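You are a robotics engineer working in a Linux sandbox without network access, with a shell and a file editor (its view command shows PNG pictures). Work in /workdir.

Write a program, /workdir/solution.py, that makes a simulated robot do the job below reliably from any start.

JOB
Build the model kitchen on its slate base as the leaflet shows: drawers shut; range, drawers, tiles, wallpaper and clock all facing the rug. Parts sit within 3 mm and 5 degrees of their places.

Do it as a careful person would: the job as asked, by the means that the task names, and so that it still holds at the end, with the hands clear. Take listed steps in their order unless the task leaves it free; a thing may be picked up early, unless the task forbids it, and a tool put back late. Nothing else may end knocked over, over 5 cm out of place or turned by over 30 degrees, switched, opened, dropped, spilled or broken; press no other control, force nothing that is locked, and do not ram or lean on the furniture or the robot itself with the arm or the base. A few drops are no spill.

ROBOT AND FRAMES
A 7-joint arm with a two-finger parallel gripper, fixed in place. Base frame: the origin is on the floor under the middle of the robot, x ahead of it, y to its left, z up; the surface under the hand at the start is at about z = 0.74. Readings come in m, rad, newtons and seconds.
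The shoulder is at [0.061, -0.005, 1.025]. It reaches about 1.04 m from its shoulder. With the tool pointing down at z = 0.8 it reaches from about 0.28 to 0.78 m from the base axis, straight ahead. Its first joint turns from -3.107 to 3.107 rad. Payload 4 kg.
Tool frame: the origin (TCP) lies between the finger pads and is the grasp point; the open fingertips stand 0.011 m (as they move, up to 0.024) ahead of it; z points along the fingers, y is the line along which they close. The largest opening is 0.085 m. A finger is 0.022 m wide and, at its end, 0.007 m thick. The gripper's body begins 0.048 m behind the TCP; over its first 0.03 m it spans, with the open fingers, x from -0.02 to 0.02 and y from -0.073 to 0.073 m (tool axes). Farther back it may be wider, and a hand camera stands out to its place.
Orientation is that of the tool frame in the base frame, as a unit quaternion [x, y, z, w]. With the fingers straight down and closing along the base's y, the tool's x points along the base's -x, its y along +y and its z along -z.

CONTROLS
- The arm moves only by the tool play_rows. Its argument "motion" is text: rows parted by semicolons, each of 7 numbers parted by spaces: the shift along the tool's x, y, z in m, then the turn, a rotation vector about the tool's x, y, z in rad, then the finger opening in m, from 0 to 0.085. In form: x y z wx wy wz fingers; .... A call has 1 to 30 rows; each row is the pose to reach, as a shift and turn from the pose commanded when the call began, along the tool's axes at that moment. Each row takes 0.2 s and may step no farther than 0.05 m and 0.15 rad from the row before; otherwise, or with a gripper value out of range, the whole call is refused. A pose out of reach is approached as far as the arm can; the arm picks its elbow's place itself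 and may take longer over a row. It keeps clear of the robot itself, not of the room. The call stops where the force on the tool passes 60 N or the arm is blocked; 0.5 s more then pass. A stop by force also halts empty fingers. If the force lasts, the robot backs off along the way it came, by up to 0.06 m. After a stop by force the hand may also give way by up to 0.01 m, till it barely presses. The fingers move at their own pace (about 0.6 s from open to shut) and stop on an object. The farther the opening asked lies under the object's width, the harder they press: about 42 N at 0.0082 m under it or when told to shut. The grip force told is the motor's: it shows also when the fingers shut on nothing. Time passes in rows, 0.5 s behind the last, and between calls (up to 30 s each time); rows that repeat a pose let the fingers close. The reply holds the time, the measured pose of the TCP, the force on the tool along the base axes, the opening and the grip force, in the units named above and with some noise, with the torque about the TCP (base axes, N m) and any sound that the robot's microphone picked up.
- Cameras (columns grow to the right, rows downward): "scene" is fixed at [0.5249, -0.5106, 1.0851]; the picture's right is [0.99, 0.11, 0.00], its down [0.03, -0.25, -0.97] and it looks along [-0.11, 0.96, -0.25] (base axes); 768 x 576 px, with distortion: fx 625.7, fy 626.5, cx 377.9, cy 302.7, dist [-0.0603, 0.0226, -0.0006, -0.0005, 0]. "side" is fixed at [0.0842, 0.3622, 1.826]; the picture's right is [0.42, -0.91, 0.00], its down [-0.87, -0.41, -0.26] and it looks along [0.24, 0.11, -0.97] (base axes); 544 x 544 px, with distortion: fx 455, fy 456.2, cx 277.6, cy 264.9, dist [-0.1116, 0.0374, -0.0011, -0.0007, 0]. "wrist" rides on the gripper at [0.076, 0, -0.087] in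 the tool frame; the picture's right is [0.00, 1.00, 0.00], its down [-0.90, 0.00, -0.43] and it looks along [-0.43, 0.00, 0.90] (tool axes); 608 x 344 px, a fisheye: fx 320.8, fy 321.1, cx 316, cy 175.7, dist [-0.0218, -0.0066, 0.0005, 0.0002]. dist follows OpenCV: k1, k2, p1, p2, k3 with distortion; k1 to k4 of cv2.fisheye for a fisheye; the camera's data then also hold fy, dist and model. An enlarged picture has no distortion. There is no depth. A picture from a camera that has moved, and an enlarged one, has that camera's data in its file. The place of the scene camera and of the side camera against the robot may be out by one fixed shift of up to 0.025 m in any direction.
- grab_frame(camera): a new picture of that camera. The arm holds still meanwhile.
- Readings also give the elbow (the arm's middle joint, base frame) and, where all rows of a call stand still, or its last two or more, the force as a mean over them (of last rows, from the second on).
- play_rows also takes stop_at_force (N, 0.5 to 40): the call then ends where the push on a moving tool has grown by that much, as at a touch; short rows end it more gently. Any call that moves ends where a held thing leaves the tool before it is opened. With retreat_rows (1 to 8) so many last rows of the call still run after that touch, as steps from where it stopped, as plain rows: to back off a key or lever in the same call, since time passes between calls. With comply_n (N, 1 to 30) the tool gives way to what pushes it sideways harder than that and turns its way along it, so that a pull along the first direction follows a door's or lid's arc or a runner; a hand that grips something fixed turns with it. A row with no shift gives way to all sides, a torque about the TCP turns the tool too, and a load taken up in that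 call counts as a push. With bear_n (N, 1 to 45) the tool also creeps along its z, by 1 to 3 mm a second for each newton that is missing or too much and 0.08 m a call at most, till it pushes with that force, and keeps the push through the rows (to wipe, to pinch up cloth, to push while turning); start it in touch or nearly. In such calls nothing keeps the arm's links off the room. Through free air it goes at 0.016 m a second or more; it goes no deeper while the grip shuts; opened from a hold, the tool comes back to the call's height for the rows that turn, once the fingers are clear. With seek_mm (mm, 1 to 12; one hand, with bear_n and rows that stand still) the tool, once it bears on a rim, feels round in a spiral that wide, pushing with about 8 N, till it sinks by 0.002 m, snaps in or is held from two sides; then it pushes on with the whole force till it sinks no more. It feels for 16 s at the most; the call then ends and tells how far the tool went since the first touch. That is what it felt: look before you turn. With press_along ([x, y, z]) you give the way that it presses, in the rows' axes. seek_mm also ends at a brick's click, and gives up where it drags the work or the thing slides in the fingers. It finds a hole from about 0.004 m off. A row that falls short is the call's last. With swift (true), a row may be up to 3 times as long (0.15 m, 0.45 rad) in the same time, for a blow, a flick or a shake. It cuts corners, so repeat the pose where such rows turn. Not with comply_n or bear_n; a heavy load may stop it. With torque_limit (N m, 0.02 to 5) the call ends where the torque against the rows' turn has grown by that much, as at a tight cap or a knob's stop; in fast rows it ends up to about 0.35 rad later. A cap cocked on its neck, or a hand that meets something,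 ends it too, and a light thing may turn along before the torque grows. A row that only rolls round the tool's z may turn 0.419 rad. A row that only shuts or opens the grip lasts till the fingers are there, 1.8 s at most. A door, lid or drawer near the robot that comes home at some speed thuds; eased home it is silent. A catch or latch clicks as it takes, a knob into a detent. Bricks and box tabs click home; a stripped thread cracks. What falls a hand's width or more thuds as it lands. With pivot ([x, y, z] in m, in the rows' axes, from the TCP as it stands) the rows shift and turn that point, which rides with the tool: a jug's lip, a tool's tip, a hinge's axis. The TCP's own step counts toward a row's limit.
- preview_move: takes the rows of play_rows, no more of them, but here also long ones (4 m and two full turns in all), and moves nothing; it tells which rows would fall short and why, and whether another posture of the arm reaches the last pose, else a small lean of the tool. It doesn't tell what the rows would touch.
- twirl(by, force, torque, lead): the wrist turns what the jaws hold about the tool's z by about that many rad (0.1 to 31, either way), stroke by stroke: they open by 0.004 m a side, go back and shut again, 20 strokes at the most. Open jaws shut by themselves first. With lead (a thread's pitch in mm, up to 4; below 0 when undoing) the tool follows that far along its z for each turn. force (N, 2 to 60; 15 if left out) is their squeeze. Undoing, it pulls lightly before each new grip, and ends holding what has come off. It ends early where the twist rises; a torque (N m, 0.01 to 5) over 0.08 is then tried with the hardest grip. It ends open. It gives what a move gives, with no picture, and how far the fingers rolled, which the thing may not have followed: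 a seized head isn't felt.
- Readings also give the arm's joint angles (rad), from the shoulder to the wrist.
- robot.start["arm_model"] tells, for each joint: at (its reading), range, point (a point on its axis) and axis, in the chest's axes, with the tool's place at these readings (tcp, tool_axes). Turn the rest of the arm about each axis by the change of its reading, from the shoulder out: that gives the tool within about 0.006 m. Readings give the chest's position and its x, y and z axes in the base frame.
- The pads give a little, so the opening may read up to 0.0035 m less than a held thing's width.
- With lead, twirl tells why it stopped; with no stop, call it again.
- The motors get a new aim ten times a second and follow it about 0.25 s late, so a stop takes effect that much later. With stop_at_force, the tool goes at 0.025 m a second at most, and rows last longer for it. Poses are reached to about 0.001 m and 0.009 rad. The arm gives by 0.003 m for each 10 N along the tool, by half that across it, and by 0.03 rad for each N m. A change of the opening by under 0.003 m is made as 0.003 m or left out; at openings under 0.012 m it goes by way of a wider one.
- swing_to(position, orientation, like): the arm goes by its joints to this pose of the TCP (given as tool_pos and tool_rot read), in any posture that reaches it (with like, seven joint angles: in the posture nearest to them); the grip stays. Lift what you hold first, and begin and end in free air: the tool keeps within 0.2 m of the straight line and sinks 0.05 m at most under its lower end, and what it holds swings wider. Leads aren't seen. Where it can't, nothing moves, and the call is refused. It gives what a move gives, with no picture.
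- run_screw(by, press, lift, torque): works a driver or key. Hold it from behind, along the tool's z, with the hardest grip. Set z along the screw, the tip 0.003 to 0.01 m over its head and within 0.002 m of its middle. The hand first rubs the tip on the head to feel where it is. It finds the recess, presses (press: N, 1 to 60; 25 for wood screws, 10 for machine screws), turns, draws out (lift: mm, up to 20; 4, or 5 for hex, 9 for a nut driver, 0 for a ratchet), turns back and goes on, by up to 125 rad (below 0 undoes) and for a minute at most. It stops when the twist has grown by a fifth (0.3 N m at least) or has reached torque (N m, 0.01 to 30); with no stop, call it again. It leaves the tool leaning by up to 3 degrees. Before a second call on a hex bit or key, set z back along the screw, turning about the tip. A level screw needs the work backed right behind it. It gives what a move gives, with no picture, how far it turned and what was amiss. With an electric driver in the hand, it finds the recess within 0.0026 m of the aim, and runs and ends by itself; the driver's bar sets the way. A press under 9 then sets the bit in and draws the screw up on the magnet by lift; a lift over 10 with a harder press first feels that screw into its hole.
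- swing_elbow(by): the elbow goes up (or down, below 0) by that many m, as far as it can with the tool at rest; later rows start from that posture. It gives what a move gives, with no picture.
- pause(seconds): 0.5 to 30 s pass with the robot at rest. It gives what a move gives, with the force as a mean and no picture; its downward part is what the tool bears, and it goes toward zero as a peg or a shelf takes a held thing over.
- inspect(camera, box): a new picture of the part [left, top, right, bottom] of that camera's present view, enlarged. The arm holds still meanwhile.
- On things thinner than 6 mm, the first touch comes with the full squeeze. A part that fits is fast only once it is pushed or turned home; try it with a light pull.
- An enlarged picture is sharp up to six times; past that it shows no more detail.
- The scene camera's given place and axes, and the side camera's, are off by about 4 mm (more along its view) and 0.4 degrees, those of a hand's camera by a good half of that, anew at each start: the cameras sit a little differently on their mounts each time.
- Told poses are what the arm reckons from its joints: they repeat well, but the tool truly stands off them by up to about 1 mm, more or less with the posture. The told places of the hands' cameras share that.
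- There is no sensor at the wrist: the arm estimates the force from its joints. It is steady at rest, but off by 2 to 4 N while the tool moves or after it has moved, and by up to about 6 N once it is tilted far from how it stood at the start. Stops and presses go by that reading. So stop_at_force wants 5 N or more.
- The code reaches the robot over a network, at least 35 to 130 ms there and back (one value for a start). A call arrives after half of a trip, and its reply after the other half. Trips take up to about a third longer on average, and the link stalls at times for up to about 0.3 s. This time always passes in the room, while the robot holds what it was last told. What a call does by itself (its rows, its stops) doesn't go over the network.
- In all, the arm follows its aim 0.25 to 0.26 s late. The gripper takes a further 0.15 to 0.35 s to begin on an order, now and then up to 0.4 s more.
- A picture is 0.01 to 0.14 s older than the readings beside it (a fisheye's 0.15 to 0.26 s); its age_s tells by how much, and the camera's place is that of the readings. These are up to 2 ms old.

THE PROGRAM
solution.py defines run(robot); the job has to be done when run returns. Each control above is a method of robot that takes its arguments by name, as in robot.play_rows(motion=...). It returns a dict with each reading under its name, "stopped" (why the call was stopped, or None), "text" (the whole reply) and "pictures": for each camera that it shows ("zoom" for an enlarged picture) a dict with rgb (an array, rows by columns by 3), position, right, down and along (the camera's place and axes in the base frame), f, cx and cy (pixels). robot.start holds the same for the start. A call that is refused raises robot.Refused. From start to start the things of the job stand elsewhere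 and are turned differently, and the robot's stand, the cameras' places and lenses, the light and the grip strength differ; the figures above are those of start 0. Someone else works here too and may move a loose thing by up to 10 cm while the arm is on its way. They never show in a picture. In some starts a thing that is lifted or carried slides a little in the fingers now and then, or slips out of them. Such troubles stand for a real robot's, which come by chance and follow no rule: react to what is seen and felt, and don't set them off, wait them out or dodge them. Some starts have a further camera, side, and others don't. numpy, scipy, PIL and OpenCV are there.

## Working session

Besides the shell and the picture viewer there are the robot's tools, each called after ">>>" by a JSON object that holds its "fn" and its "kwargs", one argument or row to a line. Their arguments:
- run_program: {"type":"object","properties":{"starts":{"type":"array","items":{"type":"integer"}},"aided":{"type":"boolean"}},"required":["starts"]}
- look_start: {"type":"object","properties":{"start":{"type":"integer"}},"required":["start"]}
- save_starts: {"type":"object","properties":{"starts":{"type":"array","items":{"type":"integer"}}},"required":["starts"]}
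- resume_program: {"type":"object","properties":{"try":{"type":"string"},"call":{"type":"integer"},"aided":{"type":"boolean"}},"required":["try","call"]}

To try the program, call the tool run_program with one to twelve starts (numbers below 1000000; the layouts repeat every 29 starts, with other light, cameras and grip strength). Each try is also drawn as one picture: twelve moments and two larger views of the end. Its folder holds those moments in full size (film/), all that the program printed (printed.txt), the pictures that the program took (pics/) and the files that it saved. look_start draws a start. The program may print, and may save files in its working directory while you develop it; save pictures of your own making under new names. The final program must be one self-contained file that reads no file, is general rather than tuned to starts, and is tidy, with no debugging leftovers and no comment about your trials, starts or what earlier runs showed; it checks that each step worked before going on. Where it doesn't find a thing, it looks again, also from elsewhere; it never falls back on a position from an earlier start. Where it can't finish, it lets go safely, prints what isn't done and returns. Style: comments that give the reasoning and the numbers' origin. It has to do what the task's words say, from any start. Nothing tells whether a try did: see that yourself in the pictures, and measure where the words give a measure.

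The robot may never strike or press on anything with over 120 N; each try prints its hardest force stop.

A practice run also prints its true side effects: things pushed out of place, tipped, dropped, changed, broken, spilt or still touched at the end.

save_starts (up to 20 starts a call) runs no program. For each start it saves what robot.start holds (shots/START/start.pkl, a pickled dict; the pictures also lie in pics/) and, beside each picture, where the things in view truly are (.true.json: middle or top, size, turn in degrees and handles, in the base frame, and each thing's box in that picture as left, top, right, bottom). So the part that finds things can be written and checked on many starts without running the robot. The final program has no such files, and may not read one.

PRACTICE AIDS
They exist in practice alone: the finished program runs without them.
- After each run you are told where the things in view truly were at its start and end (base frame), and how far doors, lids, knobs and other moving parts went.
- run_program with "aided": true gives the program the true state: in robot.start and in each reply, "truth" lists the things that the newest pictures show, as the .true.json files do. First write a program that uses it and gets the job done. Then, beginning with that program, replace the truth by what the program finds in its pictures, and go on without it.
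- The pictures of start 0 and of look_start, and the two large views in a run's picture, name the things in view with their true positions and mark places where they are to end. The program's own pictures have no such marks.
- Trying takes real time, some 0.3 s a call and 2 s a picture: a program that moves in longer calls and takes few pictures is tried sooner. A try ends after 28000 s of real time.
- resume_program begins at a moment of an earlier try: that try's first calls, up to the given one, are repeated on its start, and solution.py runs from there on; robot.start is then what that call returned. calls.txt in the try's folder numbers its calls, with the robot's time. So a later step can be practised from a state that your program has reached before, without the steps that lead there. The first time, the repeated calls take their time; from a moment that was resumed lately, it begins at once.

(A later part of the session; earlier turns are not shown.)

```bash
cd /workdir; cat src/g_scout.py src/h_grasp.py
```

```text
# ---------------------------------------------------------------- moving about and taking stock

TALLEST = 1.015  # the leaflet's top is at 1.004
OVER_PARTS = TABLE + 0.09  # no loose part is higher than 77 mm
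OVER_SMALL_PARTS = TABLE + 0.043  # the plant and the clock are 35 mm high
SURE, LIKELY, POSSIBLE = 0.66, 0.5, 0.33  # grades: parts get 0.55 to 0.9, bare table and shadows under 0.45


def around(X, half, count=3):
    """A level square of points."""
    steps = np.linspace(-half, half, count)
    return X + np.array([(x, y, 0) for x in steps for y in steps])


class Scout:
    """Moves the hand through the free room, and finds out with its camera what stands where."""

    def __init__(self, robot):
        self.robot, self.arm, self.world = robot, Arm(robot), World()
        self.floor = TALLEST  # the hand stays above this between tasks
        self.held, self.hold = None, None  # the thing in the fingers and its pose in the tool frame
        self.base, self.table_tones = None, None

    def load(self):
        openings = [self.arm.opening] if self.held or abs(self.arm.opening - self.arm.grip) < 3 * MM else [self.arm.opening, self.arm.grip]
        return [(hand(opening), np.eye(4)) for opening in openings] + ([(self.held.shape, self.hold)] if self.held else [])

    def move(self, poses, **options):
        if not self.arm.follow(poses, **options):
            log("STOP", self.arm.reply["joint angles"], joints(poses[-1]), polar(poses[-1]), apart(poses[-1], self.arm.tool))  # DEV
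            raise Trouble(f"the arm stopped ({self.arm.stop})")

    def go(self, goal, floor=OVER_SMALL_PARTS):
        """Takes the hand to that pose through free room; what it holds stays as low as `floor` where it can."""
        if np.abs(self.arm.reply["joint angles"][2]) > 1 or min(self.arm.reply["joint angles"][k] for k in (1, 3, 5)) < 0:
            log("UNFOLD", self.arm.reply["joint angles"])  # DEV
            self.unfold(polar(self.arm.aim)[0])
        way = self.held and self.world.low_route(self.arm.aim, goal, self.load(), floor)
        log("  low way", way and (len(way), round(max(T[2, 3] for T in way) - goal[2, 3], 3))) if self.held else None  # DEV
        way = way or sum(self.world.route(self.arm.aim, goal, self.load(), self.floor), [])
        for stretch in np.array_split(way, 1 + len(way) // 9):
            self.move(stretch)
            # The arm lets its elbow drift sideways, which would cost reach.
            if abs(self.arm.reply["joint angles"][2]) > 0.35:
                before = self.arm.reply["joint angles"][2]  # DEV
                self.arm.note(self.robot.swing_elbow(by=0.2))
                log("  elbow", before, self.arm.reply["joint angles"]) if abs(before) > 0.7 or abs(self.arm.reply["joint angles"][2]) > 0.3 else None  # DEV

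    def look(self, points, far, towards=EZ, half=1.0, but=()):
        self.go(self.world.viewpoint(points, far, towards, self.arm.aim, self.floor, but))
        return self.arm.picture(points.mean(0), half)

    def looks(self, wishes):
        """Takes those of the looks that the arm can get to."""
        views = []
        for wish in wishes:
            try:
                views.append(self.look(*wish))
            except Trouble as trouble:
                log("look skipped:", trouble)  # DEV
                continue
        return views

    def unfold(self, bearing):
        """Lifts the hand and brings the arm into the posture that joints() plans with."""
        self.arm.follow([moved(self.arm.aim, EZ * max(1.1 - self.arm.aim[2, 3], 0))])
        T = from_polar([bearing, 0.48, 1.1, 0, -0.3, 0])
        self.arm.note(self.robot.swing_to(position=T[:3, 3].tolist(), like=joints(T).tolist(),
                                          orientation=Rotation.from_matrix(T[:3, :3]).as_quat().tolist()))
        self.arm.aim = T

    def find_base(self):
        """Looks for the base where the fixed camera is aimed, then ever farther to both sides."""
        scene = self.robot.start["pictures"]["scene"]
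        bearing = polar(pose(scene["position"] + scene["along"] * (TABLE - scene["position"][2]) / scene["along"][2]))[0]
        self.world.things.append(Thing(Kind("scene camera", Shape([box(-80, 80, -80, 80, -350, 80)], step=20)), pose(scene["position"])))
        self.unfold(bearing)
        for offset in (0, 1.1, -1.1):
            middle = np.clip(bearing + offset, -2.4, 2.4)
            spots = [from_polar([middle + aside, 0.53, TABLE, 0, 0, 0]) for aside in (-0.45, 0, 0.45)]
            views = self.looks((around(T[:3, 3], 0.1), 0.4, EZ + 0.3 * T[:3, 0]) for T in spots)
            chart = Chart(views, flat(*SHOULDER, middle) @ flat(0.15, -0.6, 0), (0.7, 1.2), cell=2.5 * MM)
            for _, place in chart.candidates(BASE.shape, BASE.upright, 2 * np.pi, 0)[:2]:
                # The camera's mount is not known yet, so one view is fitted on its own, in all six ways.
                poses = [place @ spin(EZ * way) @ BASE.upright for way in (0, np.pi)]
                view = best_views(BASE.shape, poses[0], views, (), 1)
                T, share, _ = max((refine(BASE.shape, T, view, (6, 5, 4, 3, 2, 1.5, 1.5), (0.01,) * 3 + (0.02, 0.02, 0.05)) for T in poses),
                                  key=lambda fit: fit.share)
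                if share > 0.5:
                    return flat(*T[:2, 3], TABLE + BASE_HEIGHT, yaw_of(T)), views
        raise Trouble("the base was not found")

    def calibrate(self, B, views, gazes):
        """Adds views of the base from all sides, and works out from them where the camera truly sits on the hand."""
        for far, lean, side, roll in gazes:
            R = from_polar([polar(B)[0], 0, 0, side, -lean, roll])[:3, :3]
            T = pose(B[:3, 3] - R @ (CAMERA[:3, 3] + far * SIGHT), R)
            T = moved(T, EZ * max(self.floor + 0.015 - T[2, 3], 0))
            if joints(T) is not None and self.world.clearance([(hand(WIDE_OPEN), T)], 0.02) > CRUISE_MARGIN:
                self.go(T)
                views.append(self.arm.picture(B[:3, 3], 0.16))
        self.arm.mount[:], B, agreed = calibrate(BASE.shape, B, views)
        log("calibrated", agreed, self.arm.mount[:3, 3] / MM, turn_of(self.arm.mount) / DEG, B[:3, 3] / MM, yaw_of(B) / DEG)  # DEV
        if agreed < 4:
            raise Trouble("the views of the base do not agree")
        return B

    def fence(self, name, inward, offset):
        self.world.fences[name] = self.base.T[:3, :3] @ inward, apply(self.base.T, -np.multiply(inward, offset))

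    def take_stock(self):
        """Finds the tall things from high up, looks behind them, and then finds the loose parts."""
        B, views = self.find_base()
        self.base = self.world.add(BASE, self.calibrate(B, views, [(0.35, 0, 0, roll) for roll in (1.3, 2.6, -1.3, -2.6)]))
        B = pose((*self.base.T[:2, 3], TABLE), self.base.T[:3, :3])
        # The kit lies within half a metre of the base; the room beyond that is never looked at.
        self.fence("left", EX, 0.59)
        self.fence("right", -EX, 0.59)
        self.fence("back", -EY, 0.3)
        area = B @ flat(-0.6, -0.21, 0), (1.14, 0.62)
        row = (-0.45, -0.27, -0.09, 0.09, 0.27, 0.43)
        spots = [(x, -0.04, 0) for x in row] + [(x, 0.2, 0) for x in row[::-1]] + [(x, 0.22, 0.1) for x in (-0.3, -0.05, 0.25)]
        views += self.looks((around(apply(B, spot), 0.08), 0.36, EZ - 8 * spot[2] * B[:3, 1]) for spot in spots)
        chart = Chart(views, *area, self.world.bodies(), 2 * MM)
        self.table_tones = np.median(chart.tones[chart.seen], 0)
        for kind in (FULL_RACK, LEAFLET):
            found = sightings(kind, chart, self.table_tones, self.world.bodies(), 6, facing=SHOULDER)
            log(kind.name, [(round(g, 2), apply(inv(B), T[:3, 3])[:2] / MM) for g, T in found])  # DEV
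            if not found or found[0][0] < POSSIBLE:
                raise Trouble(f"the {kind.name} was not found")
            if kind is FULL_RACK:
                for part, T in {RACK: np.eye(4), **IN_RACK}.items():
                    self.world.add(part, found[0][1] @ T)
            else:  # its foot stands on the table, so the room's wall is no nearer than that
                self.fence("back", -EY, apply(inv(B) @ self.world.add(kind, found[0][1]).T, kind.shape.corners)[:, 1].max())
        self.floor = OVER_PARTS
        # Only views from another distance tell a shift of the camera from a tilt.
        self.base.T = self.calibrate(self.base.T, views, [(0.19, 0, 0, roll) for roll in (0, 1.4, 2.8, -1.4, -2.8)])
        views += self.look_behind(views, apply(B, [(x, y, 0.01) for x in np.arange(-0.48, 0.43, 0.02) for y in np.arange(-0.16, 0.39, 0.02)]))
        self.arm.tag = "examine"  # DEV
        self.find(STOCK, Chart(views, *area, self.world.bodies()))
        for _ in range(2):
            if all(self.missing(kind) <= 0 for kind in STOCK if kind not in (NUT, HINGE)):
                break
            self.comb(STOCK, B @ flat(-0.52, -0.19, 0), (0.96, 0.58))
        # What things stand on is table, and a table is convex.
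        feet = np.vstack([apply(T, shape.corners) for shape, T in self.world.bodies()])
        self.world.table = ConvexHull(feet[feet[:, 2] < TABLE + 0.01, :2]).equations

    def look_behind(self, views, points):
        """Further views of those points that fewer than two views show."""
        bodies, more = self.world.bodies(), []
        points = np.array([X for X in points if not overlaps(VASE.shape, pose(X), bodies)])
        shown = sum(view.shows(points, bodies, 20) & (np.linalg.norm(points - view.eye, axis=1) < 0.55) for view in views)
        for _ in range(6):
            missed = points[shown < 2]
            near = np.linalg.norm(missed[:, None] - missed, axis=2) < 0.09
            if not len(missed) or near.sum(1).max() < 6:
                break
            patch = missed[near[near.sum(1).argmax()]]
            aside = unit(self.world.random.normal(size=3))
            for view in self.looks([(patch, 0.28, EZ + 0.3 * aside)]):
                more.append(view)
                shown = shown + view.shows(points, bodies, 20)
            shown = shown + 0.5 * (np.linalg.norm(points - patch.mean(0), axis=1) < 0.09)  # gives up on what stays hidden
        return more

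    def comb(self, kinds, corner, size, fallen=False):
        """Searches an area with fresh views from close by, each from a side of its own."""
        xs, ys = (np.linspace(0, s, 2 * int(np.ceil(s / 0.17)) + 1)[1::2] for s in size)
        spots = [apply(corner, (x, y, 0.01)) for k, y in enumerate(ys) for x in xs[::1 - 2 * (k % 2)]]
        spots = [X for X in spots if not overlaps(VASE.shape, pose(X), [thing.body for thing in self.world.all(LEAFLET)])]
        spots *= 3 if len(spots) == 1 else 1
        sides = [turn(EZ * a) @ EX for a in self.world.random.uniform(0, 7) + 2.2 * np.arange(len(spots))]
        views = self.looks((around(X, 0.07), 0.26, EZ + 0.3 * side) for X, side in zip(spots, sides))
        self.find(kinds, Chart(views, corner @ flat(-0.03, -0.03, 0), np.add(size, 0.06), self.world.bodies(), 1.2 * MM), fallen)

    def recover_from(self, kind, X, fallen):
        """Finds a part again that was last known to be at X: round there, farther off, then all over the table."""
        B, wanted = pose((*self.base.T[:2, 3], TABLE), self.base.T[:3, :3]), self.missing(kind) - 1
        areas = [(pose((X[0] - half, X[1] - half, TABLE)), (2 * half, 2 * half)) for half in (0.08, 0.16)[1 - fallen:]]
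        for corner, size in areas + [(B @ flat(-0.52, -0.19, 0), (0.96, 0.58))]:
            self.comb([kind], corner, size, fallen)
            if self.missing(kind) <= wanted:
                return

    def candidates(self, kind, chart, count, fallen):
        """Graded poses of that kind of thing; what has fallen may lie on any side, and on the base too."""
        bodies = self.world.bodies()
        rests = [moved(rest, EZ * z) for z in (0, BASE_HEIGHT) for rest in kind.rests] if fallen else [kind.upright]
        return sorted((find for rest in rests for find in sightings(kind, chart, self.table_tones, bodies, count, rest)), key=lambda find: -find[0])

    def missing(self, kind):
        return STOCK[kind] - len(self.world.all(kind))

    def find(self, kinds, chart, fallen=False):
        """Adds what is missing of these kinds to the world, after a closer look where there is doubt."""
        for kind in kinds:
            if self.missing(kind) <= 0:
                continue
            for grade, T in self.candidates(kind, chart, 2 if fallen else self.missing(kind) + 4, fallen)[:self.missing(kind) + 4]:
                if self.missing(kind) <= 0 or grade < POSSIBLE or overlaps(kind.shape, T, self.world.bodies()):
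                    continue
                seen, first = kind, grade  # DEV
                seen = kind
                if kind in (NUT, HINGE):
                    if grade < 0.45:
                        continue
                elif grade < SURE or kind is LID or fallen:
                    grade, seen, T = self.examine(kind, T, fallen)
                log(f"{kind.name} {first:.2f} -> {seen.name} {grade:.2f}", apply(inv(self.base.T), T[:3, 3])[:2] / MM)  # DEV
                if grade > LIKELY or seen in (NUT, HINGE) and grade > 0.4:
                    self.world.add(seen, T)

    def examine(self, kind, T, fallen):
        """Looks at a doubtful find from close by; returns the grade, kind and pose that suit it best."""
        X, radius, bodies = apply(T, kind.shape.middle), kind.shape.radius, self.world.bodies()
        across = np.cross(EZ, unit(X - SHOULDER))
        views = self.looks((around(X, radius / 2), 0.2 + radius, EZ + side * across, radius + 0.04) for side in (-0.3, 0.3))
        chart = Chart(views, pose(X - radius - 0.025), (2 * radius + 0.05,) * 2, bodies, MM)
        rivals = [rival for rival in STOCK if self.missing(rival) > 0 and 0.6 < rival.shape.radius / radius < 1.6]
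        found = [(grade, rival, U) for rival in rivals for grade, U in self.candidates(rival, chart, 2, fallen)]
        log("  rivals", [(r.name, round(g, 2), U[2, :] * [1, 1, 1, 1000]) for g, r, U in sorted(found, key=lambda find: -find[0])[:3]])  # DEV
        grade, kind, T = max(found, key=lambda find: find[0], default=(0, kind, T))
        # Lying on another side it may have much the same outline; the finer edges within it decide.
        poses = [U for g, rival, U in found if rival is kind and g > grade - 0.15 and fallen]
        fits = [refine(kind.shape, U, views, (2, 1.2, 0.8, 0.6), level_slack(U, 2 * MM, 0.05), bodies) for U in poses]
        log("  sides", [(f.T[2, :3], round(f.share, 2), round(f.evidence / MM)) for f in fits]) if fits else None  # DEV
        return grade, kind, max(fits, key=lambda fit: fit.evidence).T if fits else T


# ---------------------------------------------------------------- choosing a grasp

TIP_CLEARANCE = 1.8 * MM  # over what a part stands on; the tool truly stands up to 1 mm off its told pose
SKEWS = np.arange(-32, 33, 4) * DEG  # for things that the hand reaches only when it leans across the pads
PAD_WIDTH, PAD_LENGTH, PAD_THICKNESS = 22 * MM, 37.5 * MM, 7 * MM


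class Grasp(NamedTuple):
    cost: float
    G: np.ndarray  # the tool's pose in the part's frame
    axis: np.ndarray  # the part's axis that the pads close along
    width: float
    openings: tuple  # to come with, the roomiest first
    skew: float  # of the pads against the faces; the part turns by that once it is free to


def grasps(kind, ups, skews=(0,), pinches=None):
    """Ways to take a part that keep the fingertips off what it stands on; `ups` are the part's axes that point up."""
    found = []
    for number, (axis, block) in enumerate(pinches or PINCHES[kind]):
        lo, hi = block.min(0) * MM, block.max(0) * MM
        middle, width = (lo + hi) / 2, (hi - lo) @ axis
        faces = np.array(list(itertools.product(*(np.linspace(a, b, 2 if k else 5) for a, b, k in zip(lo, hi, axis))))) - middle
        for pitch, skew in itertools.product(np.arange(-180, 180, 7.5) * DEG, skews):
            z = turn(axis * pitch) @ -EZ
            R = np.c_[np.cross(axis, z), axis, z] @ turn(EX * skew)
            lean = max(np.arccos(np.clip(-R[:, 2] @ up, -1, 1)) for up in ups)
            if lean > 61 * DEG:
                continue
            x, y, z = (faces @ R).T
            # A skewed hand dips one fingertip the deeper the wider it opens, so it opens only just enough.
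            openings = tuple(min(w, WIDE_OPEN) for w in (np.ptp(y) + np.array([0.012, 0.006]) if skew else width + np.array([0.02, 0.009])))
            aside = np.arange(-12, 13) * MM
            depth = np.full(len(aside), z.max() + 3 * MM)
            for up in ups:
                ux, uy, uz = up @ R
                room = middle @ up - (kind.shape.corners @ up).min() - TIP_CLEARANCE - PAD_WIDTH / 2 * abs(ux)
                depth = np.minimum(depth, (room + aside * ux - (openings[-1] / 2 + PAD_THICKNESS) * abs(uy)) / -uz)
            inside = np.minimum(PAD_WIDTH / 2 - np.abs(x - aside[:, None]), depth[:, None] - z)
            inside = np.clip(np.minimum(inside, PAD_LENGTH + z - depth[:, None]) / (3 * MM), 0, 1)
            cover = np.minimum(*(inside[:, faces @ axis * side > 0].mean(1) for side in (1, -1)))
            k = np.argmax(cover - 2 * np.abs(aside))
            if cover[k] > 0.15:
                G = pose(middle + R @ [aside[k], 0, depth[k] - fingertip(width)], R)
                cost = 0.6 * lean + 0.5 * (1 - cover[k]) + 0.12 * number + 2 * abs(skew)
                found += [Grasp(cost, G @ spin(EZ * flip), axis, width, openings, -skew if flip else skew) for flip in (0, np.pi)]
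    return sorted(found, key=lambda grasp: grasp.cost)


def alike(kind, T):
    """The poses in which the thing looks just as it does in this one."""
    return [T @ spin(EZ * a) for a in np.linspace(0, 2 * np.pi, (kind.turns or 24) if abs(T[2, 2]) > 0.9 else 1, endpoint=False)]


def strain(T):
    """How near the arm is to its limits there; infinite beyond them."""
    q = joints(T)
    if q is None:
        return np.inf
    return 0.05 * abs(q[6]) + 0.5 * max(abs(q[6]) - 2.6, 0) + 0.5 * max(0.7 - q[3], 0) + max(0.5 - q[5], 0) + max(0.2 - q[1], 0)


class Plan(NamedTuple):
    cost: float
    grasp: Grasp
    source: np.ndarray  # the part's pose, turned to suit the grasp if it looks the same that way
    target: np.ndarray
    opening: float  # at the source
    release: float  # opening at the target


def easiest(world, thing, poses, grasp, openings, way):
    """Among these poses of the thing, the one where the grasp is easiest to make; `way` lists shifts that the hand comes by."""
    best = np.inf, None, None
    strains = [max(strain(moved(T @ grasp.G, shift)) for shift in (way[0], way[-1])) for T in poses]
    for k in np.argsort(strains):
        for number, opening in enumerate(openings):
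            if strains[k] + 0.1 * number >= best[0]:
                break
            hands = [(hand(opening), moved(poses[k] @ grasp.G, shift)) for shift in way]
            if lowest(hands) < TABLE + MM or min(gap(*body, thing.shape, poses[k], MM) for body in hands) < MM:
                continue
            room = world.clearance(hands, 10 * MM, [thing])
            cost = strains[k] + 0.1 * number + 0.6 * (1 - room / (10 * MM))
            if room > 1.2 * MM and cost < best[0]:
                best = cost, poses[k], opening
    return best


STRAIGHT_UP = np.outer([0, 0.012, 0.025, 0.04, 0.06, 0.085], EZ)


def feasible(world, thing, T, options):
    """The best few of the grasps that can be made on the thing at that pose."""
    good = (grasp for grasp in options if easiest(world, thing, alike(thing.kind, T), grasp, grasp.openings, STRAIGHT_UP)[1] is not None)
    return list(itertools.islice(good, 12))


def plan_move(world, thing, source, target, options, way=STRAIGHT_UP):
    """The best of the grasps that suits both ends, or None."""
    best = None
    for grasp in options:
        if best and grasp.cost >= best.cost:
            break
        first = easiest(world, thing, alike(thing.kind, source), grasp, grasp.openings, STRAIGHT_UP)
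        if first[1] is None or best and grasp.cost + first[0] >= best.cost:
            continue
        second = easiest(world, thing, alike(thing.kind, target), aligned(grasp), grasp.width + np.array([0.012, 0.006]), way)
        if second[1] is not None and not (best and grasp.cost + first[0] + second[0] >= best.cost):
            best = Plan(grasp.cost + first[0] + second[0], grasp, first[1], second[1], first[2], second[2])
    return best


def aligned(grasp):
    """The grasp as it is once the part has turned flat against the pads."""
    tip = pose(EZ * (fingertip(grasp.width) - 8 * MM))
    return grasp._replace(G=grasp.G @ tip @ spin(EX * -grasp.skew) @ inv(tip), skew=0.0)
```

```bash
cd /workdir; cat src/i_hand.py src/j_build.py
```

```text
# ---------------------------------------------------------------- taking and setting down

SQUEEZE = 9 * MM  # under a part's width; gives the hardest grip
TOUCH = 8.0  # N; the estimate of the force wanders by 4 N while the arm moves
SEEN = 0.5  # share of its edges that must show of a thing; chance gives up to 0.45
LIFT = EZ * 0.045
CLOSE_FIT = (2.5, 2, 1.5, 1, 0.8, 0.8)


class Lost(Trouble):
    """A thing is not where it was thought to be."""

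    def __init__(self, thing, how, fallen=False):
        super().__init__(f"the {thing.kind.name} {how}")
        self.thing, self.fallen = thing, fallen


def traced(shape, T, view, others):
    """A copy of the shape with just those edges that this picture shows, exactly where it shows them.

    Fitted to a later picture, it tells how the thing has moved free of the model's own errors.
    """
    i, _, normal, offset, weight, _ = view.match(shape, T, 0.8 * MM, others)
    trace = copy.copy(shape)
    trace.p, trace.sharp, trace.planes = shape.p.copy(), np.zeros(len(shape.p), bool), []
    trace.p[i] += (normal * offset[:, None]) @ T[:3, :3]
    trace.sharp[i] = weight > 0.3
    return trace


def pad_slack(hold, shift, twist):
    """Slack (see refine) of a held thing, which can only slide and turn between the pads."""
    axis = np.abs(hold[1, :3])
    return np.r_[shift * np.sqrt(np.maximum(1 - axis ** 2, 0)) + 0.2 * MM * axis, twist * axis + 0.002]


class Handler(Scout):
    """Takes things, carries them and sets them down, checking each step with the wrist camera."""

    def __init__(self, robot):
        super().__init__(robot)
        self.trace = None  # the held thing's edges as they were last seen
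        self.way_back = []  # the poses by which the hand came in among the things

    def picture(self, X, half):
        view = self.arm.picture(X, half)
        if self.held:
            view.blockers.append((self.held.shape, view.tool @ self.hold))
        return view

    def view_of(self, thing, margin=0.012):
        return self.picture(thing.centre, min(thing.shape.radius + margin, 0.12))

    def fit(self, thing, views, T=None, reaches=CLOSE_FIT):
        """Measures a thing whose height is known. A panel stands in a slot, where it can lean."""
        T = thing.T if T is None else T
        slack = level_slack(T, 3 * MM, 0.06 * (thing.kind.turns != ROUND or abs(T[2, 2]) < 0.9))
        if thing.kind in IN_RACK:
            slack = (3 * MM, 0.5 * MM, 0, 0.02, 0, 0.005)
        fit = refine(thing.shape, T, views, reaches, slack, self.world.bodies(thing))
        log(f"  fit#{len(SAVED) - 1} {thing.kind.name} {fit.share:.2f} {fit.length / MM:.0f}", (fit.T[:3, 3] - T[:3, 3]) / MM, f"{yaw_of(fit.T @ inv(T)) / DEG:.1f}")  # DEV
        SAVED[-1].setdefault("fits", []).append((thing.kind.name, fit.T))  # DEV
        return fit

    def study(self, thing):
        """Measures a loose thing and its neighbours from two sides, which also tells its front from its back."""
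        shape, front = thing.shape, -thing.T[:3, 1] if thing.kind.turns == 1 else np.cross(EZ, unit(thing.centre - SHOULDER))
        self.arm.tag = "study"  # DEV
        views = self.looks((around(thing.centre, shape.radius / 2), 0.17 + shape.radius, EZ + side * front, shape.radius + 0.04, [thing])
                           for side in (0.6, -0.6))
        poses = [thing.T] + [thing.T @ pose(shape.middle, turn(thing.T[2, :3] * np.pi)) @ pose(-shape.middle)] * (thing.kind.turns == 1)
        fit = max((self.fit(thing, views, T, (4, 3) + CLOSE_FIT) for T in poses), key=lambda fit: fit.evidence)
        if fit.share < SEEN:
            raise Lost(thing, "has been moved")
        thing.T = fit.T
        for other in self.world.things:
            if other is not thing and other.kind in STOCK and other.place is None and np.linalg.norm(other.centre - thing.centre) < 0.11:
                fit = self.fit(other, views)
                if fit.share > 0.65 and fit.length > 5 * other.shape.radius:
                    other.T = fit.T

    def enter(self, T, **options):
        """A straight move in among the things, noted so that it can be undone."""
        self.way_back.append(self.arm.aim)
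        self.move([T], **options)

    def back_out(self):
        while self.way_back:
            self.move([self.way_back.pop()], stride=0.02)

    def reach_for(self, thing, plan):
        """Brings the open fingers round the thing, looking at it again from each step on the way."""
        G, thing.T, views = plan.grasp.G, plan.source, []
        self.arm.tag = "take"  # DEV
        self.arm.grip = plan.opening
        self.go(moved(thing.T @ G, STRAIGHT_UP[-1]))
        above = apply(thing.T, thing.shape.corners)[:, 2].max() + 8 * MM - lowest([(hand(plan.opening), thing.T @ G)])
        for height in (min(above, 0.055), 0, None):
            views.append(self.view_of(thing))
            last = self.fit(thing, views[-1:])
            if last.share < SEEN or apart(last.T, thing.T)[0] > 3 * MM:
                raise Lost(thing, "has been moved")
            thing.T = self.fit(thing, views).T
            if height is not None:
                self.enter(moved(thing.T @ G, EZ * height), **({} if height else {"stop_at_force": TOUCH}))

    def take(self, thing, plan):
        grasp = plan.grasp
        self.reach_for(thing, plan)
        self.arm.set_grip(grasp.width - SQUEEZE)
        view = self.view_of(thing)
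        log("  gripped", round(self.arm.opening / MM, 1), grasp.width / MM, self.arm.reply["grasp_force"], self.arm.force)  # DEV
        if abs(self.arm.opening - grasp.width) > 3.5 * MM:
            raise Lost(thing, "is not in the fingers", True)
        if grasp.skew:
            hold = self.seek_hold(thing.shape, view, inv(aligned(grasp).G), (-8, -4, 0, 4), self.world.bodies(thing)).T
        else:  # it still stands on the table, which fixes its height and tilt
            fit = self.fit(thing, [view])
            if fit.share < SEEN:
                raise Lost(thing, "has tipped in the fingers", True)
            hold = inv(view.tool) @ fit.T
        self.world.things.remove(thing)
        self.held, self.hold, self.way_back = thing, hold, []
        self.trace = traced(thing.shape, view.tool @ hold, view, self.world.bodies())
        self.move([moved(self.arm.aim, LIFT)])

    def seek_hold(self, shape, view, hold, slides, others):
        """The best fit in the tool frame, after sliding by about one of `slides` (mm) and turning either way."""
        tries = [moved(spin(EY * twist * DEG) @ hold, EZ * slide * MM) for slide in slides for twist in (0, -5, 5, -10, 10)]
        fit = max((refine(shape, view.tool @ T, [view], (2, 1.5, 1, 0.6, 0.4, 0.4), pad_slack(hold, 2 * MM, 0.04), others) for T in tries),
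                  key=lambda fit: fit.share)
        SAVED[-1].setdefault("fits", []).append((self.held.kind.name, fit.T)) if self.held else None  # DEV
        return fit._replace(T=inv(view.tool) @ fit.T)

    def check_hold(self):
        """Notices whether the held thing has slid in the fingers, and by how much."""
        shape, others = self.held.shape, self.world.bodies()
        view = self.arm.picture(apply(self.arm.tool @ self.hold, shape.middle), min(shape.radius + 0.012, 0.12))
        if self.arm.opening < self.arm.grip + 3 * MM:
            raise Trouble(f"the {self.held.kind.name} has slipped out of the fingers")
        still = refine(self.trace, view.tool @ self.hold, [view], (0.4,), pad_slack(self.hold, 0.1 * MM, 0.001), others)
        log(f"  held#{len(SAVED) - 1} {still.share:.2f}")  # DEV
        if still.share < 0.6:
            slid = self.seek_hold(self.trace, view, self.hold, (0, 2.5, 5, 7.5, 10), others)
            if slid.share > still.share + 0.15:
                D = slid.T @ inv(self.hold)  # DEV
                log(f"SLID {slid.share:.2f}", D[:3, 3] / MM, turn_of(D) / DEG)  # DEV
                self.hold = slid.T
            elif still.share < 0.45:
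                raise Trouble(f"the {self.held.kind.name} does not show in the fingers")

    def steer(self, T, **options):
        """Moves the held thing to that pose, counting from where it is measured to be."""
        now = self.arm.tool @ self.hold
        small = apart(now, T)[1] < 0.008  # the arm would leave out such a turn
        self.enter(moved(self.arm.aim, T[:3, 3] - now[:3, 3]) if small else T @ inv(self.hold), **options)

    def square_up(self, T):
        """Steers to that pose with the last half degree put right too, by turning farther off and back."""
        for _ in range(2):
            w = turn_of(inv(T) @ self.arm.tool @ self.hold) * [1, 0, 1]
            if np.linalg.norm(w) > 0.004:
                self.steer(T @ spin(unit(w) * 0.025))
            self.steer(T)

    def error(self, T):
        """How far the held thing is from that pose."""
        return (self.arm.tool @ self.hold)[:3, 3] - T[:3, 3]

    def lower(self, T):
        """Lowers the held thing to that pose and returns by how much it stays above it."""
        self.steer(moved(T, EZ * -0.5 * MM), pressing=True, stride=0.005)
        self.arm.pause()
        log("  lowered", self.error(T) / MM, self.arm.force)  # DEV
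        return self.error(T)[2]

    def feel_in(self, T, depth, offsets):
        """Lowers the held thing to T, `depth` under the rim of its socket; if it stands on that, it hops to the next offset.

        The arm is soft, so it presses with 15 N at most.
        """
        up = self.arm.aim
        down = moved(up, -self.error(T) - EZ * 0.5 * MM)
        self.way_back.append(up)
        for k, offset in enumerate(offsets):
            hop = [moved(up, offsets[k - 1]), moved(up, offset)] if k else []
            self.move(hop + [moved(down, offset)], stride=0.004, pressing=True)
            self.arm.pause()
            log("  feel", offset / MM, self.error(T) @ T[:3, :3] / MM, self.arm.force)  # DEV
            if self.error(T)[2] < depth / 2:
                return
        raise Trouble(f"the {self.held.kind.name} does not go into its place")

    def release(self, opening):
        thing, self.held = self.held, None
        thing.T = self.arm.tool @ self.hold
        self.world.things.append(thing)
        self.arm.set_grip(opening)

    def withdraw(self, thing, T):
        """Lifts the open hand off the thing, and measures on the way how that has come to rest."""
        views, self.way_back = [], []
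        for height in (0.035, 0.05):
            self.move([moved(self.arm.aim, EZ * height)])
            views.append(self.view_of(thing))
        fit = self.fit(thing, views, T, (4, 3) + CLOSE_FIT)
        if fit.share < SEEN:
            raise Lost(thing, "did not stay where it was put", True)
        thing.T = fit.T

    def set_down(self, T, opening):
        thing = self.held
        self.arm.tag = "stage"  # DEV
        self.go(moved(T @ inv(self.hold), EZ * 0.025))
        for height in (0.012, 0.005):
            self.check_hold()
            self.steer(moved(T, EZ * height))
        self.lower(T)
        self.release(opening)
        self.withdraw(thing, T)

    def free_spots(self, thing, rest):
        """Places on the table with room for the thing, the roomiest and handiest first; its front faces the robot."""
        found = []
        for x, y in itertools.product(np.arange(-0.4, 0.4, 0.02), np.arange(-0.16, 0.2, 0.02)):
            X = apply(self.base.T, (x, y, -BASE_HEIGHT))
            T = flat(*X, polar(pose(X))[0] - np.pi / 2) @ rest
            if self.world.inland(apply(T, thing.shape.corners)).min() > 0:
                room = self.world.clearance([(thing.shape, T)], 0.04, [thing])
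                if room > 8 * MM:
                    found.append((abs(polar(T)[1] - 0.52) + 0.2 * np.linalg.norm(X - thing.centre) - 10 * room, T))
        spots = []
        for _, T in sorted(found, key=lambda entry: entry[0]):
            if len(spots) < 5 and all(apart(T, other)[0] > 0.05 for other in spots):
                spots.append(T)
        return spots

    def put_aside(self):
        """Sets the held thing down on the table, the right way up."""
        thing, G = self.held, inv(self.hold)
        thing.T = self.arm.tool @ self.hold
        grasp = Grasp(0, G, None, self.arm.opening, (), 0)
        rest = max(thing.kind.rests, key=lambda rest: rest[2, :3] @ thing.T[2, :3] + 0.5 * rest[2, 2])
        for spot in self.free_spots(thing, rest):
            poses = [pose(spot[:3, 3], turn(EZ * yaw) @ spot[:3, :3]) for yaw in np.arange(8) * np.pi / 4]
            poses = [T for T in poses if self.world.clearance([(thing.shape, T)], 0.01) > 5 * MM]
            _, T, opening = easiest(self.world, thing, poses, grasp, grasp.width + np.array([0.012, 0.006]), STRAIGHT_UP)
            if T is not None:
                return self.set_down(T, opening)
        raise Trouble(f"no room to set the {thing.kind.name} down")


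# ---------------------------------------------------------------- the leaflet's steps

class Place(NamedTuple):
    kind: Kind
    T: np.ndarray  # in the base's frame
    on: object  # the number of the place that it rests on; None for the base
    sink: float  # how far pegs or a slot take it in


def leaflet_places():
    places = []

    def add(kind, on, x, y, z, sink):
        places.append(Place(kind, (np.eye(4) if on is None else places[on].T) @ flat(x * MM, y * MM, z * MM), on, sink * MM))
        return len(places) - 1

    carcasses = [add(CARCASS, None, x, PEG_ROW + 2.3, 0, 7) for x in (-97, 97)]
    for carcass, shelf in itertools.product(carcasses, (9.1, 28.6, 48.1)):
        add(DRAWER, carcass, 0, -4, shelf, 43)
    for carcass in carcasses:
        add(WORKTOP, carcass, 0, -2.3, 68.6, 4.4)
    stove = add(RANGE, None, 0, PEG_ROW, 0, 7)
    for kind, x in ((SCONES, -42), (LID, 6.2), (LID, 45.2)):
        add(kind, stove, x, 0.2, 71.5, 5.3)
    tiles = add(TILES, None, 0, TILE_SLOT, -16, 16)
    mantel = add(MANTEL, tiles, 0, 0, 122, 8)
    for kind, x, sink in ((PLANT, -64.9, 5.4), (VASE, -19.7, 5.4), (CLOCK, 60.2, 4.9)):
        add(kind, mantel, x, 0, 17.3, sink)
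    add(WALL, None, 0, WALL_SLOT, -16, 16)
    return places


PLACES = leaflet_places()
PEG_PLAY = 0.3 * MM  # the holes are 0.5 mm wider than the pegs on each side
DRAWER_PLAY = 1.3 * MM  # between a drawer's sides and the shelf above
PEG_TRIES = np.vstack([np.zeros((1, 3)), lathe([(1.4 * MM, 0)], sides=6)[[0, 3, 1, 4, 2, 5]]])  # a peg's point finds a hole 1.3 mm off
PUSHING_TILT, PUSHING_GAP = 30 * DEG, 0.02  # the fingertips lead, and push at two points


class Fitter(Handler):
    """Puts parts on their pegs and drawers into their carcasses."""

    def part_at(self, number):
        return self.base if number is None else next((thing for thing in self.world.things if thing.place == number), None)

    def target(self, place):
        """Where the part is to go: with what it rests on, but using the pegs' play so that errors do not add up."""
        ideal = self.base.T @ place.T
        if place.on is None:
            return ideal
        actual = self.part_at(place.on).T @ inv(PLACES[place.on].T) @ place.T
        return moved(actual, np.clip((ideal - actual)[:3, 3] / 2, -PEG_PLAY, PEG_PLAY) * [1, 1, 0] * (place.kind is not DRAWER))

    def shift(self, thing, T):
        """Notes a new pose of a thing, and of all that is built on it."""
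        for number, place in enumerate(PLACES):
            if self.part_at(number) and self.part_at(place.on) is thing:
                self.shift(self.part_at(number), T @ inv(thing.T) @ self.part_at(number).T)
        thing.T = T

    def plan_for(self, thing, source, place):
        target, ups = self.target(place), [source[2, :3], EZ]
        if place.kind is not DRAWER:
            return plan_move(self.world, thing, source, target, grasps(thing.kind, ups))
        out = -target[:3, 1]
        for depth in (0.029, 0.023):  # the hand lets go of it half way in
            way = np.vstack([np.outer(np.linspace(0, depth + 0.012, 4), out), STRAIGHT_UP[1:] + out * (depth + 0.012)])
            plan = plan_move(self.world, thing, source, moved(target, out * (place.sink - depth)),
                             grasps(DRAWER, ups, pinches=PINCHES[DRAWER][:1]), way)
            if plan:
                return plan
        return None

    def plan_stage(self, thing, place):
        """A move to a free spot that leaves the thing as nearly upright as can be, and handy for the next move."""
        kind, up = thing.kind, thing.T[2, :3]

        def handy(T):
            if T[2, 2] > 0.9:
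                return self.plan_for(thing, T, place)
            rests = [rest for rest in kind.rests if rest[2, 2] > T[2, 2] + 0.5]
            return any(feasible(self.world, thing, T, grasps(kind, [T[2, :3], rest[2, :3]])) for rest in rests)

        for skews in ((0,), SKEWS):
            for rest in [rest for rest in kind.rests if rest[2, 2] > up[2] - 0.3]:
                options = feasible(self.world, thing, thing.T, grasps(kind, [up, rest[2, :3]], skews))
                spots = self.free_spots(thing, rest) if options else []
                for spot, yaw in itertools.product(spots, np.arange(1 if rest is kind.upright else 8) * np.pi / 4):
                    T = pose(spot[:3, 3], turn(EZ * yaw) @ spot[:3, :3])
                    plan = plan_move(self.world, thing, thing.T, T, options)
                    if plan and handy(plan.target):
                        return plan
        return None

    def fetch(self, place):
        """Takes a loose part for that place, with a grasp that suits the place too."""
        loose = [thing for thing in self.world.all(place.kind) if thing.place is None]
        if not loose:
            raise Lost(Thing(place.kind, self.base.T), "has not been found", True)
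        plans = [self.plan_for(thing, thing.T, place) for thing in loose]
        thing = loose[np.argmin([plan.cost if plan else 9 + polar(thing.T)[1] for plan, thing in zip(plans, loose)])]
        self.study(thing)
        for _ in range(4):
            plan = self.plan_for(thing, thing.T, place)
            if plan:
                log("plan", thing.kind.name, round(plan.cost, 2), plan.grasp.G[:3, 3] / MM, plan.grasp.G[:3, 2], plan.opening, plan.release)  # DEV
                self.take(thing, plan)
                return plan
            plan = self.plan_stage(thing, place)
            if not plan:
                break
            log("stage", round(plan.cost, 2), plan.grasp.G[:3, 2], plan.grasp.skew, plan.source[2, :3], plan.target[2, :3])  # DEV
            self.take(thing, plan)
            self.set_down(plan.target, plan.release)
        raise Trouble(f"no way to take the {thing.kind.name}")

    def approach(self, place, seat, shifts):
        """Brings the held part to these shifts from its seat, measuring from each where its support is."""
        support, views = self.part_at(place.on), []
        self.go(moved(self.target(place) @ seat @ inv(self.hold), shifts[0]))
        for k, shift in enumerate(shifts):
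            if k:
                self.steer(moved(self.target(place) @ seat, shift))
            self.check_hold()
            X = support.centre if support.shape.radius < 0.06 else self.target(place)[:3, 3]
            views.append(self.picture(X, min(support.shape.radius + 0.012, 0.1)))
            fit = self.fit(support, views)
            if fit.share < SEEN:
                raise Lost(support, "is not in its place", True)
            self.shift(support, fit.T)

    def seat(self, place, plan):
        thing, seat = self.held, inv(self.target(place)) @ plan.target
        self.arm.tag = "seat"  # DEV
        self.approach(place, seat, np.outer(place.sink + np.array([0.025, 0.01, 0.004]), EZ))
        target = self.target(place) @ seat
        self.feel_in(target, place.sink, PEG_TRIES)
        self.release(plan.release)
        self.withdraw(thing, target)
        thing.T = thing.T @ inv(seat)

    def slide_in(self, place, plan):
        drawer, carcass, out = self.held, self.part_at(place.on), -self.target(place)[:3, 1]
        depth = place.sink - apart(self.target(place), plan.target)[0]
        mouth = flat(0, -place.sink, DRAWER_PLAY / 2)
        self.arm.tag = "drawer"  # DEV
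        self.approach(place, mouth, [out * 0.012 + EZ * 0.04, out * 0.012 + EZ * 0.015, out * 0.005])
        # A carcass tips too easily for the arm to feel it, so the camera watches it after each short step.
        for inside in (0.003, 0.009, depth):
            T = self.target(place) @ mouth @ flat(0, inside, 0)
            self.steer(T, stride=0.004, stop_at_force=TOUCH)
            fit = self.fit(carcass, [self.view_of(carcass)])
            log("  inside", round(inside, 3), self.error(T) @ T[:3, :3] / MM, self.arm.force)  # DEV
            if fit.share < SEEN or apart(fit.T, carcass.T)[0] > 1.2 * MM or self.error(T) @ out > 1.5 * MM:
                raise Trouble("the drawer caught on the carcass")
        self.release(plan.release)
        self.way_back = []
        self.move([moved(self.arm.aim, out * 0.025)])
        self.push_shut(drawer, place)

    def push_shut(self, drawer, place):
        carcass, shut = self.part_at(place.on), self.target(place)
        out, z = -shut[:3, 1], turn(EX * PUSHING_TILT) @ -EZ
        R = shut[:3, :3] @ np.c_[np.cross(EX, z), EX, z]
        R = max((R, R @ turn(EZ * np.pi)), key=lambda R: R[:, 1] @ self.arm.aim[:3, 1])
        corner = fingertip(PUSHING_GAP) * R[:, 2] + PAD_WIDTH / 2 * R[:, 0] * np.sign(R[2, 0])
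        front = np.array([0, DRAWER.shape.lo[1], DRAWER.shape.middle[2]])
        self.arm.grip = PUSHING_GAP
        self.move([pose(apply(drawer.T, front) + out * 0.012 - corner, R)])
        if self.fit(drawer, [self.view_of(carcass, 0.03)]).share < SEEN:
            raise Lost(drawer, "has not stayed in the carcass", True)
        # The last 6 mm go by position: the base would slide at 6 N, before a stop could take effect.
        self.enter(pose(apply(shut, front) + out * 0.006 - corner, R), stride=0.005, stop_at_force=TOUCH)
        self.enter(pose(apply(shut, front) - out * 0.3 * MM - corner, R), stride=0.002, pressing=True)
        self.arm.pause()
        log("  pushed", apply(inv(shut), self.arm.tool[:3, 3] + corner) / MM - front / MM, self.arm.force)  # DEV
        drawer.T, views, self.way_back = shut, [], []
        for shift in (out * 0.015, out * 0.015 + EZ * 0.06):
            self.move([moved(self.arm.aim, shift)])
            views.append(self.view_of(carcass))
        self.shift(carcass, self.fit(carcass, views).T)
        drawer.T = self.fit(drawer, views).T
```

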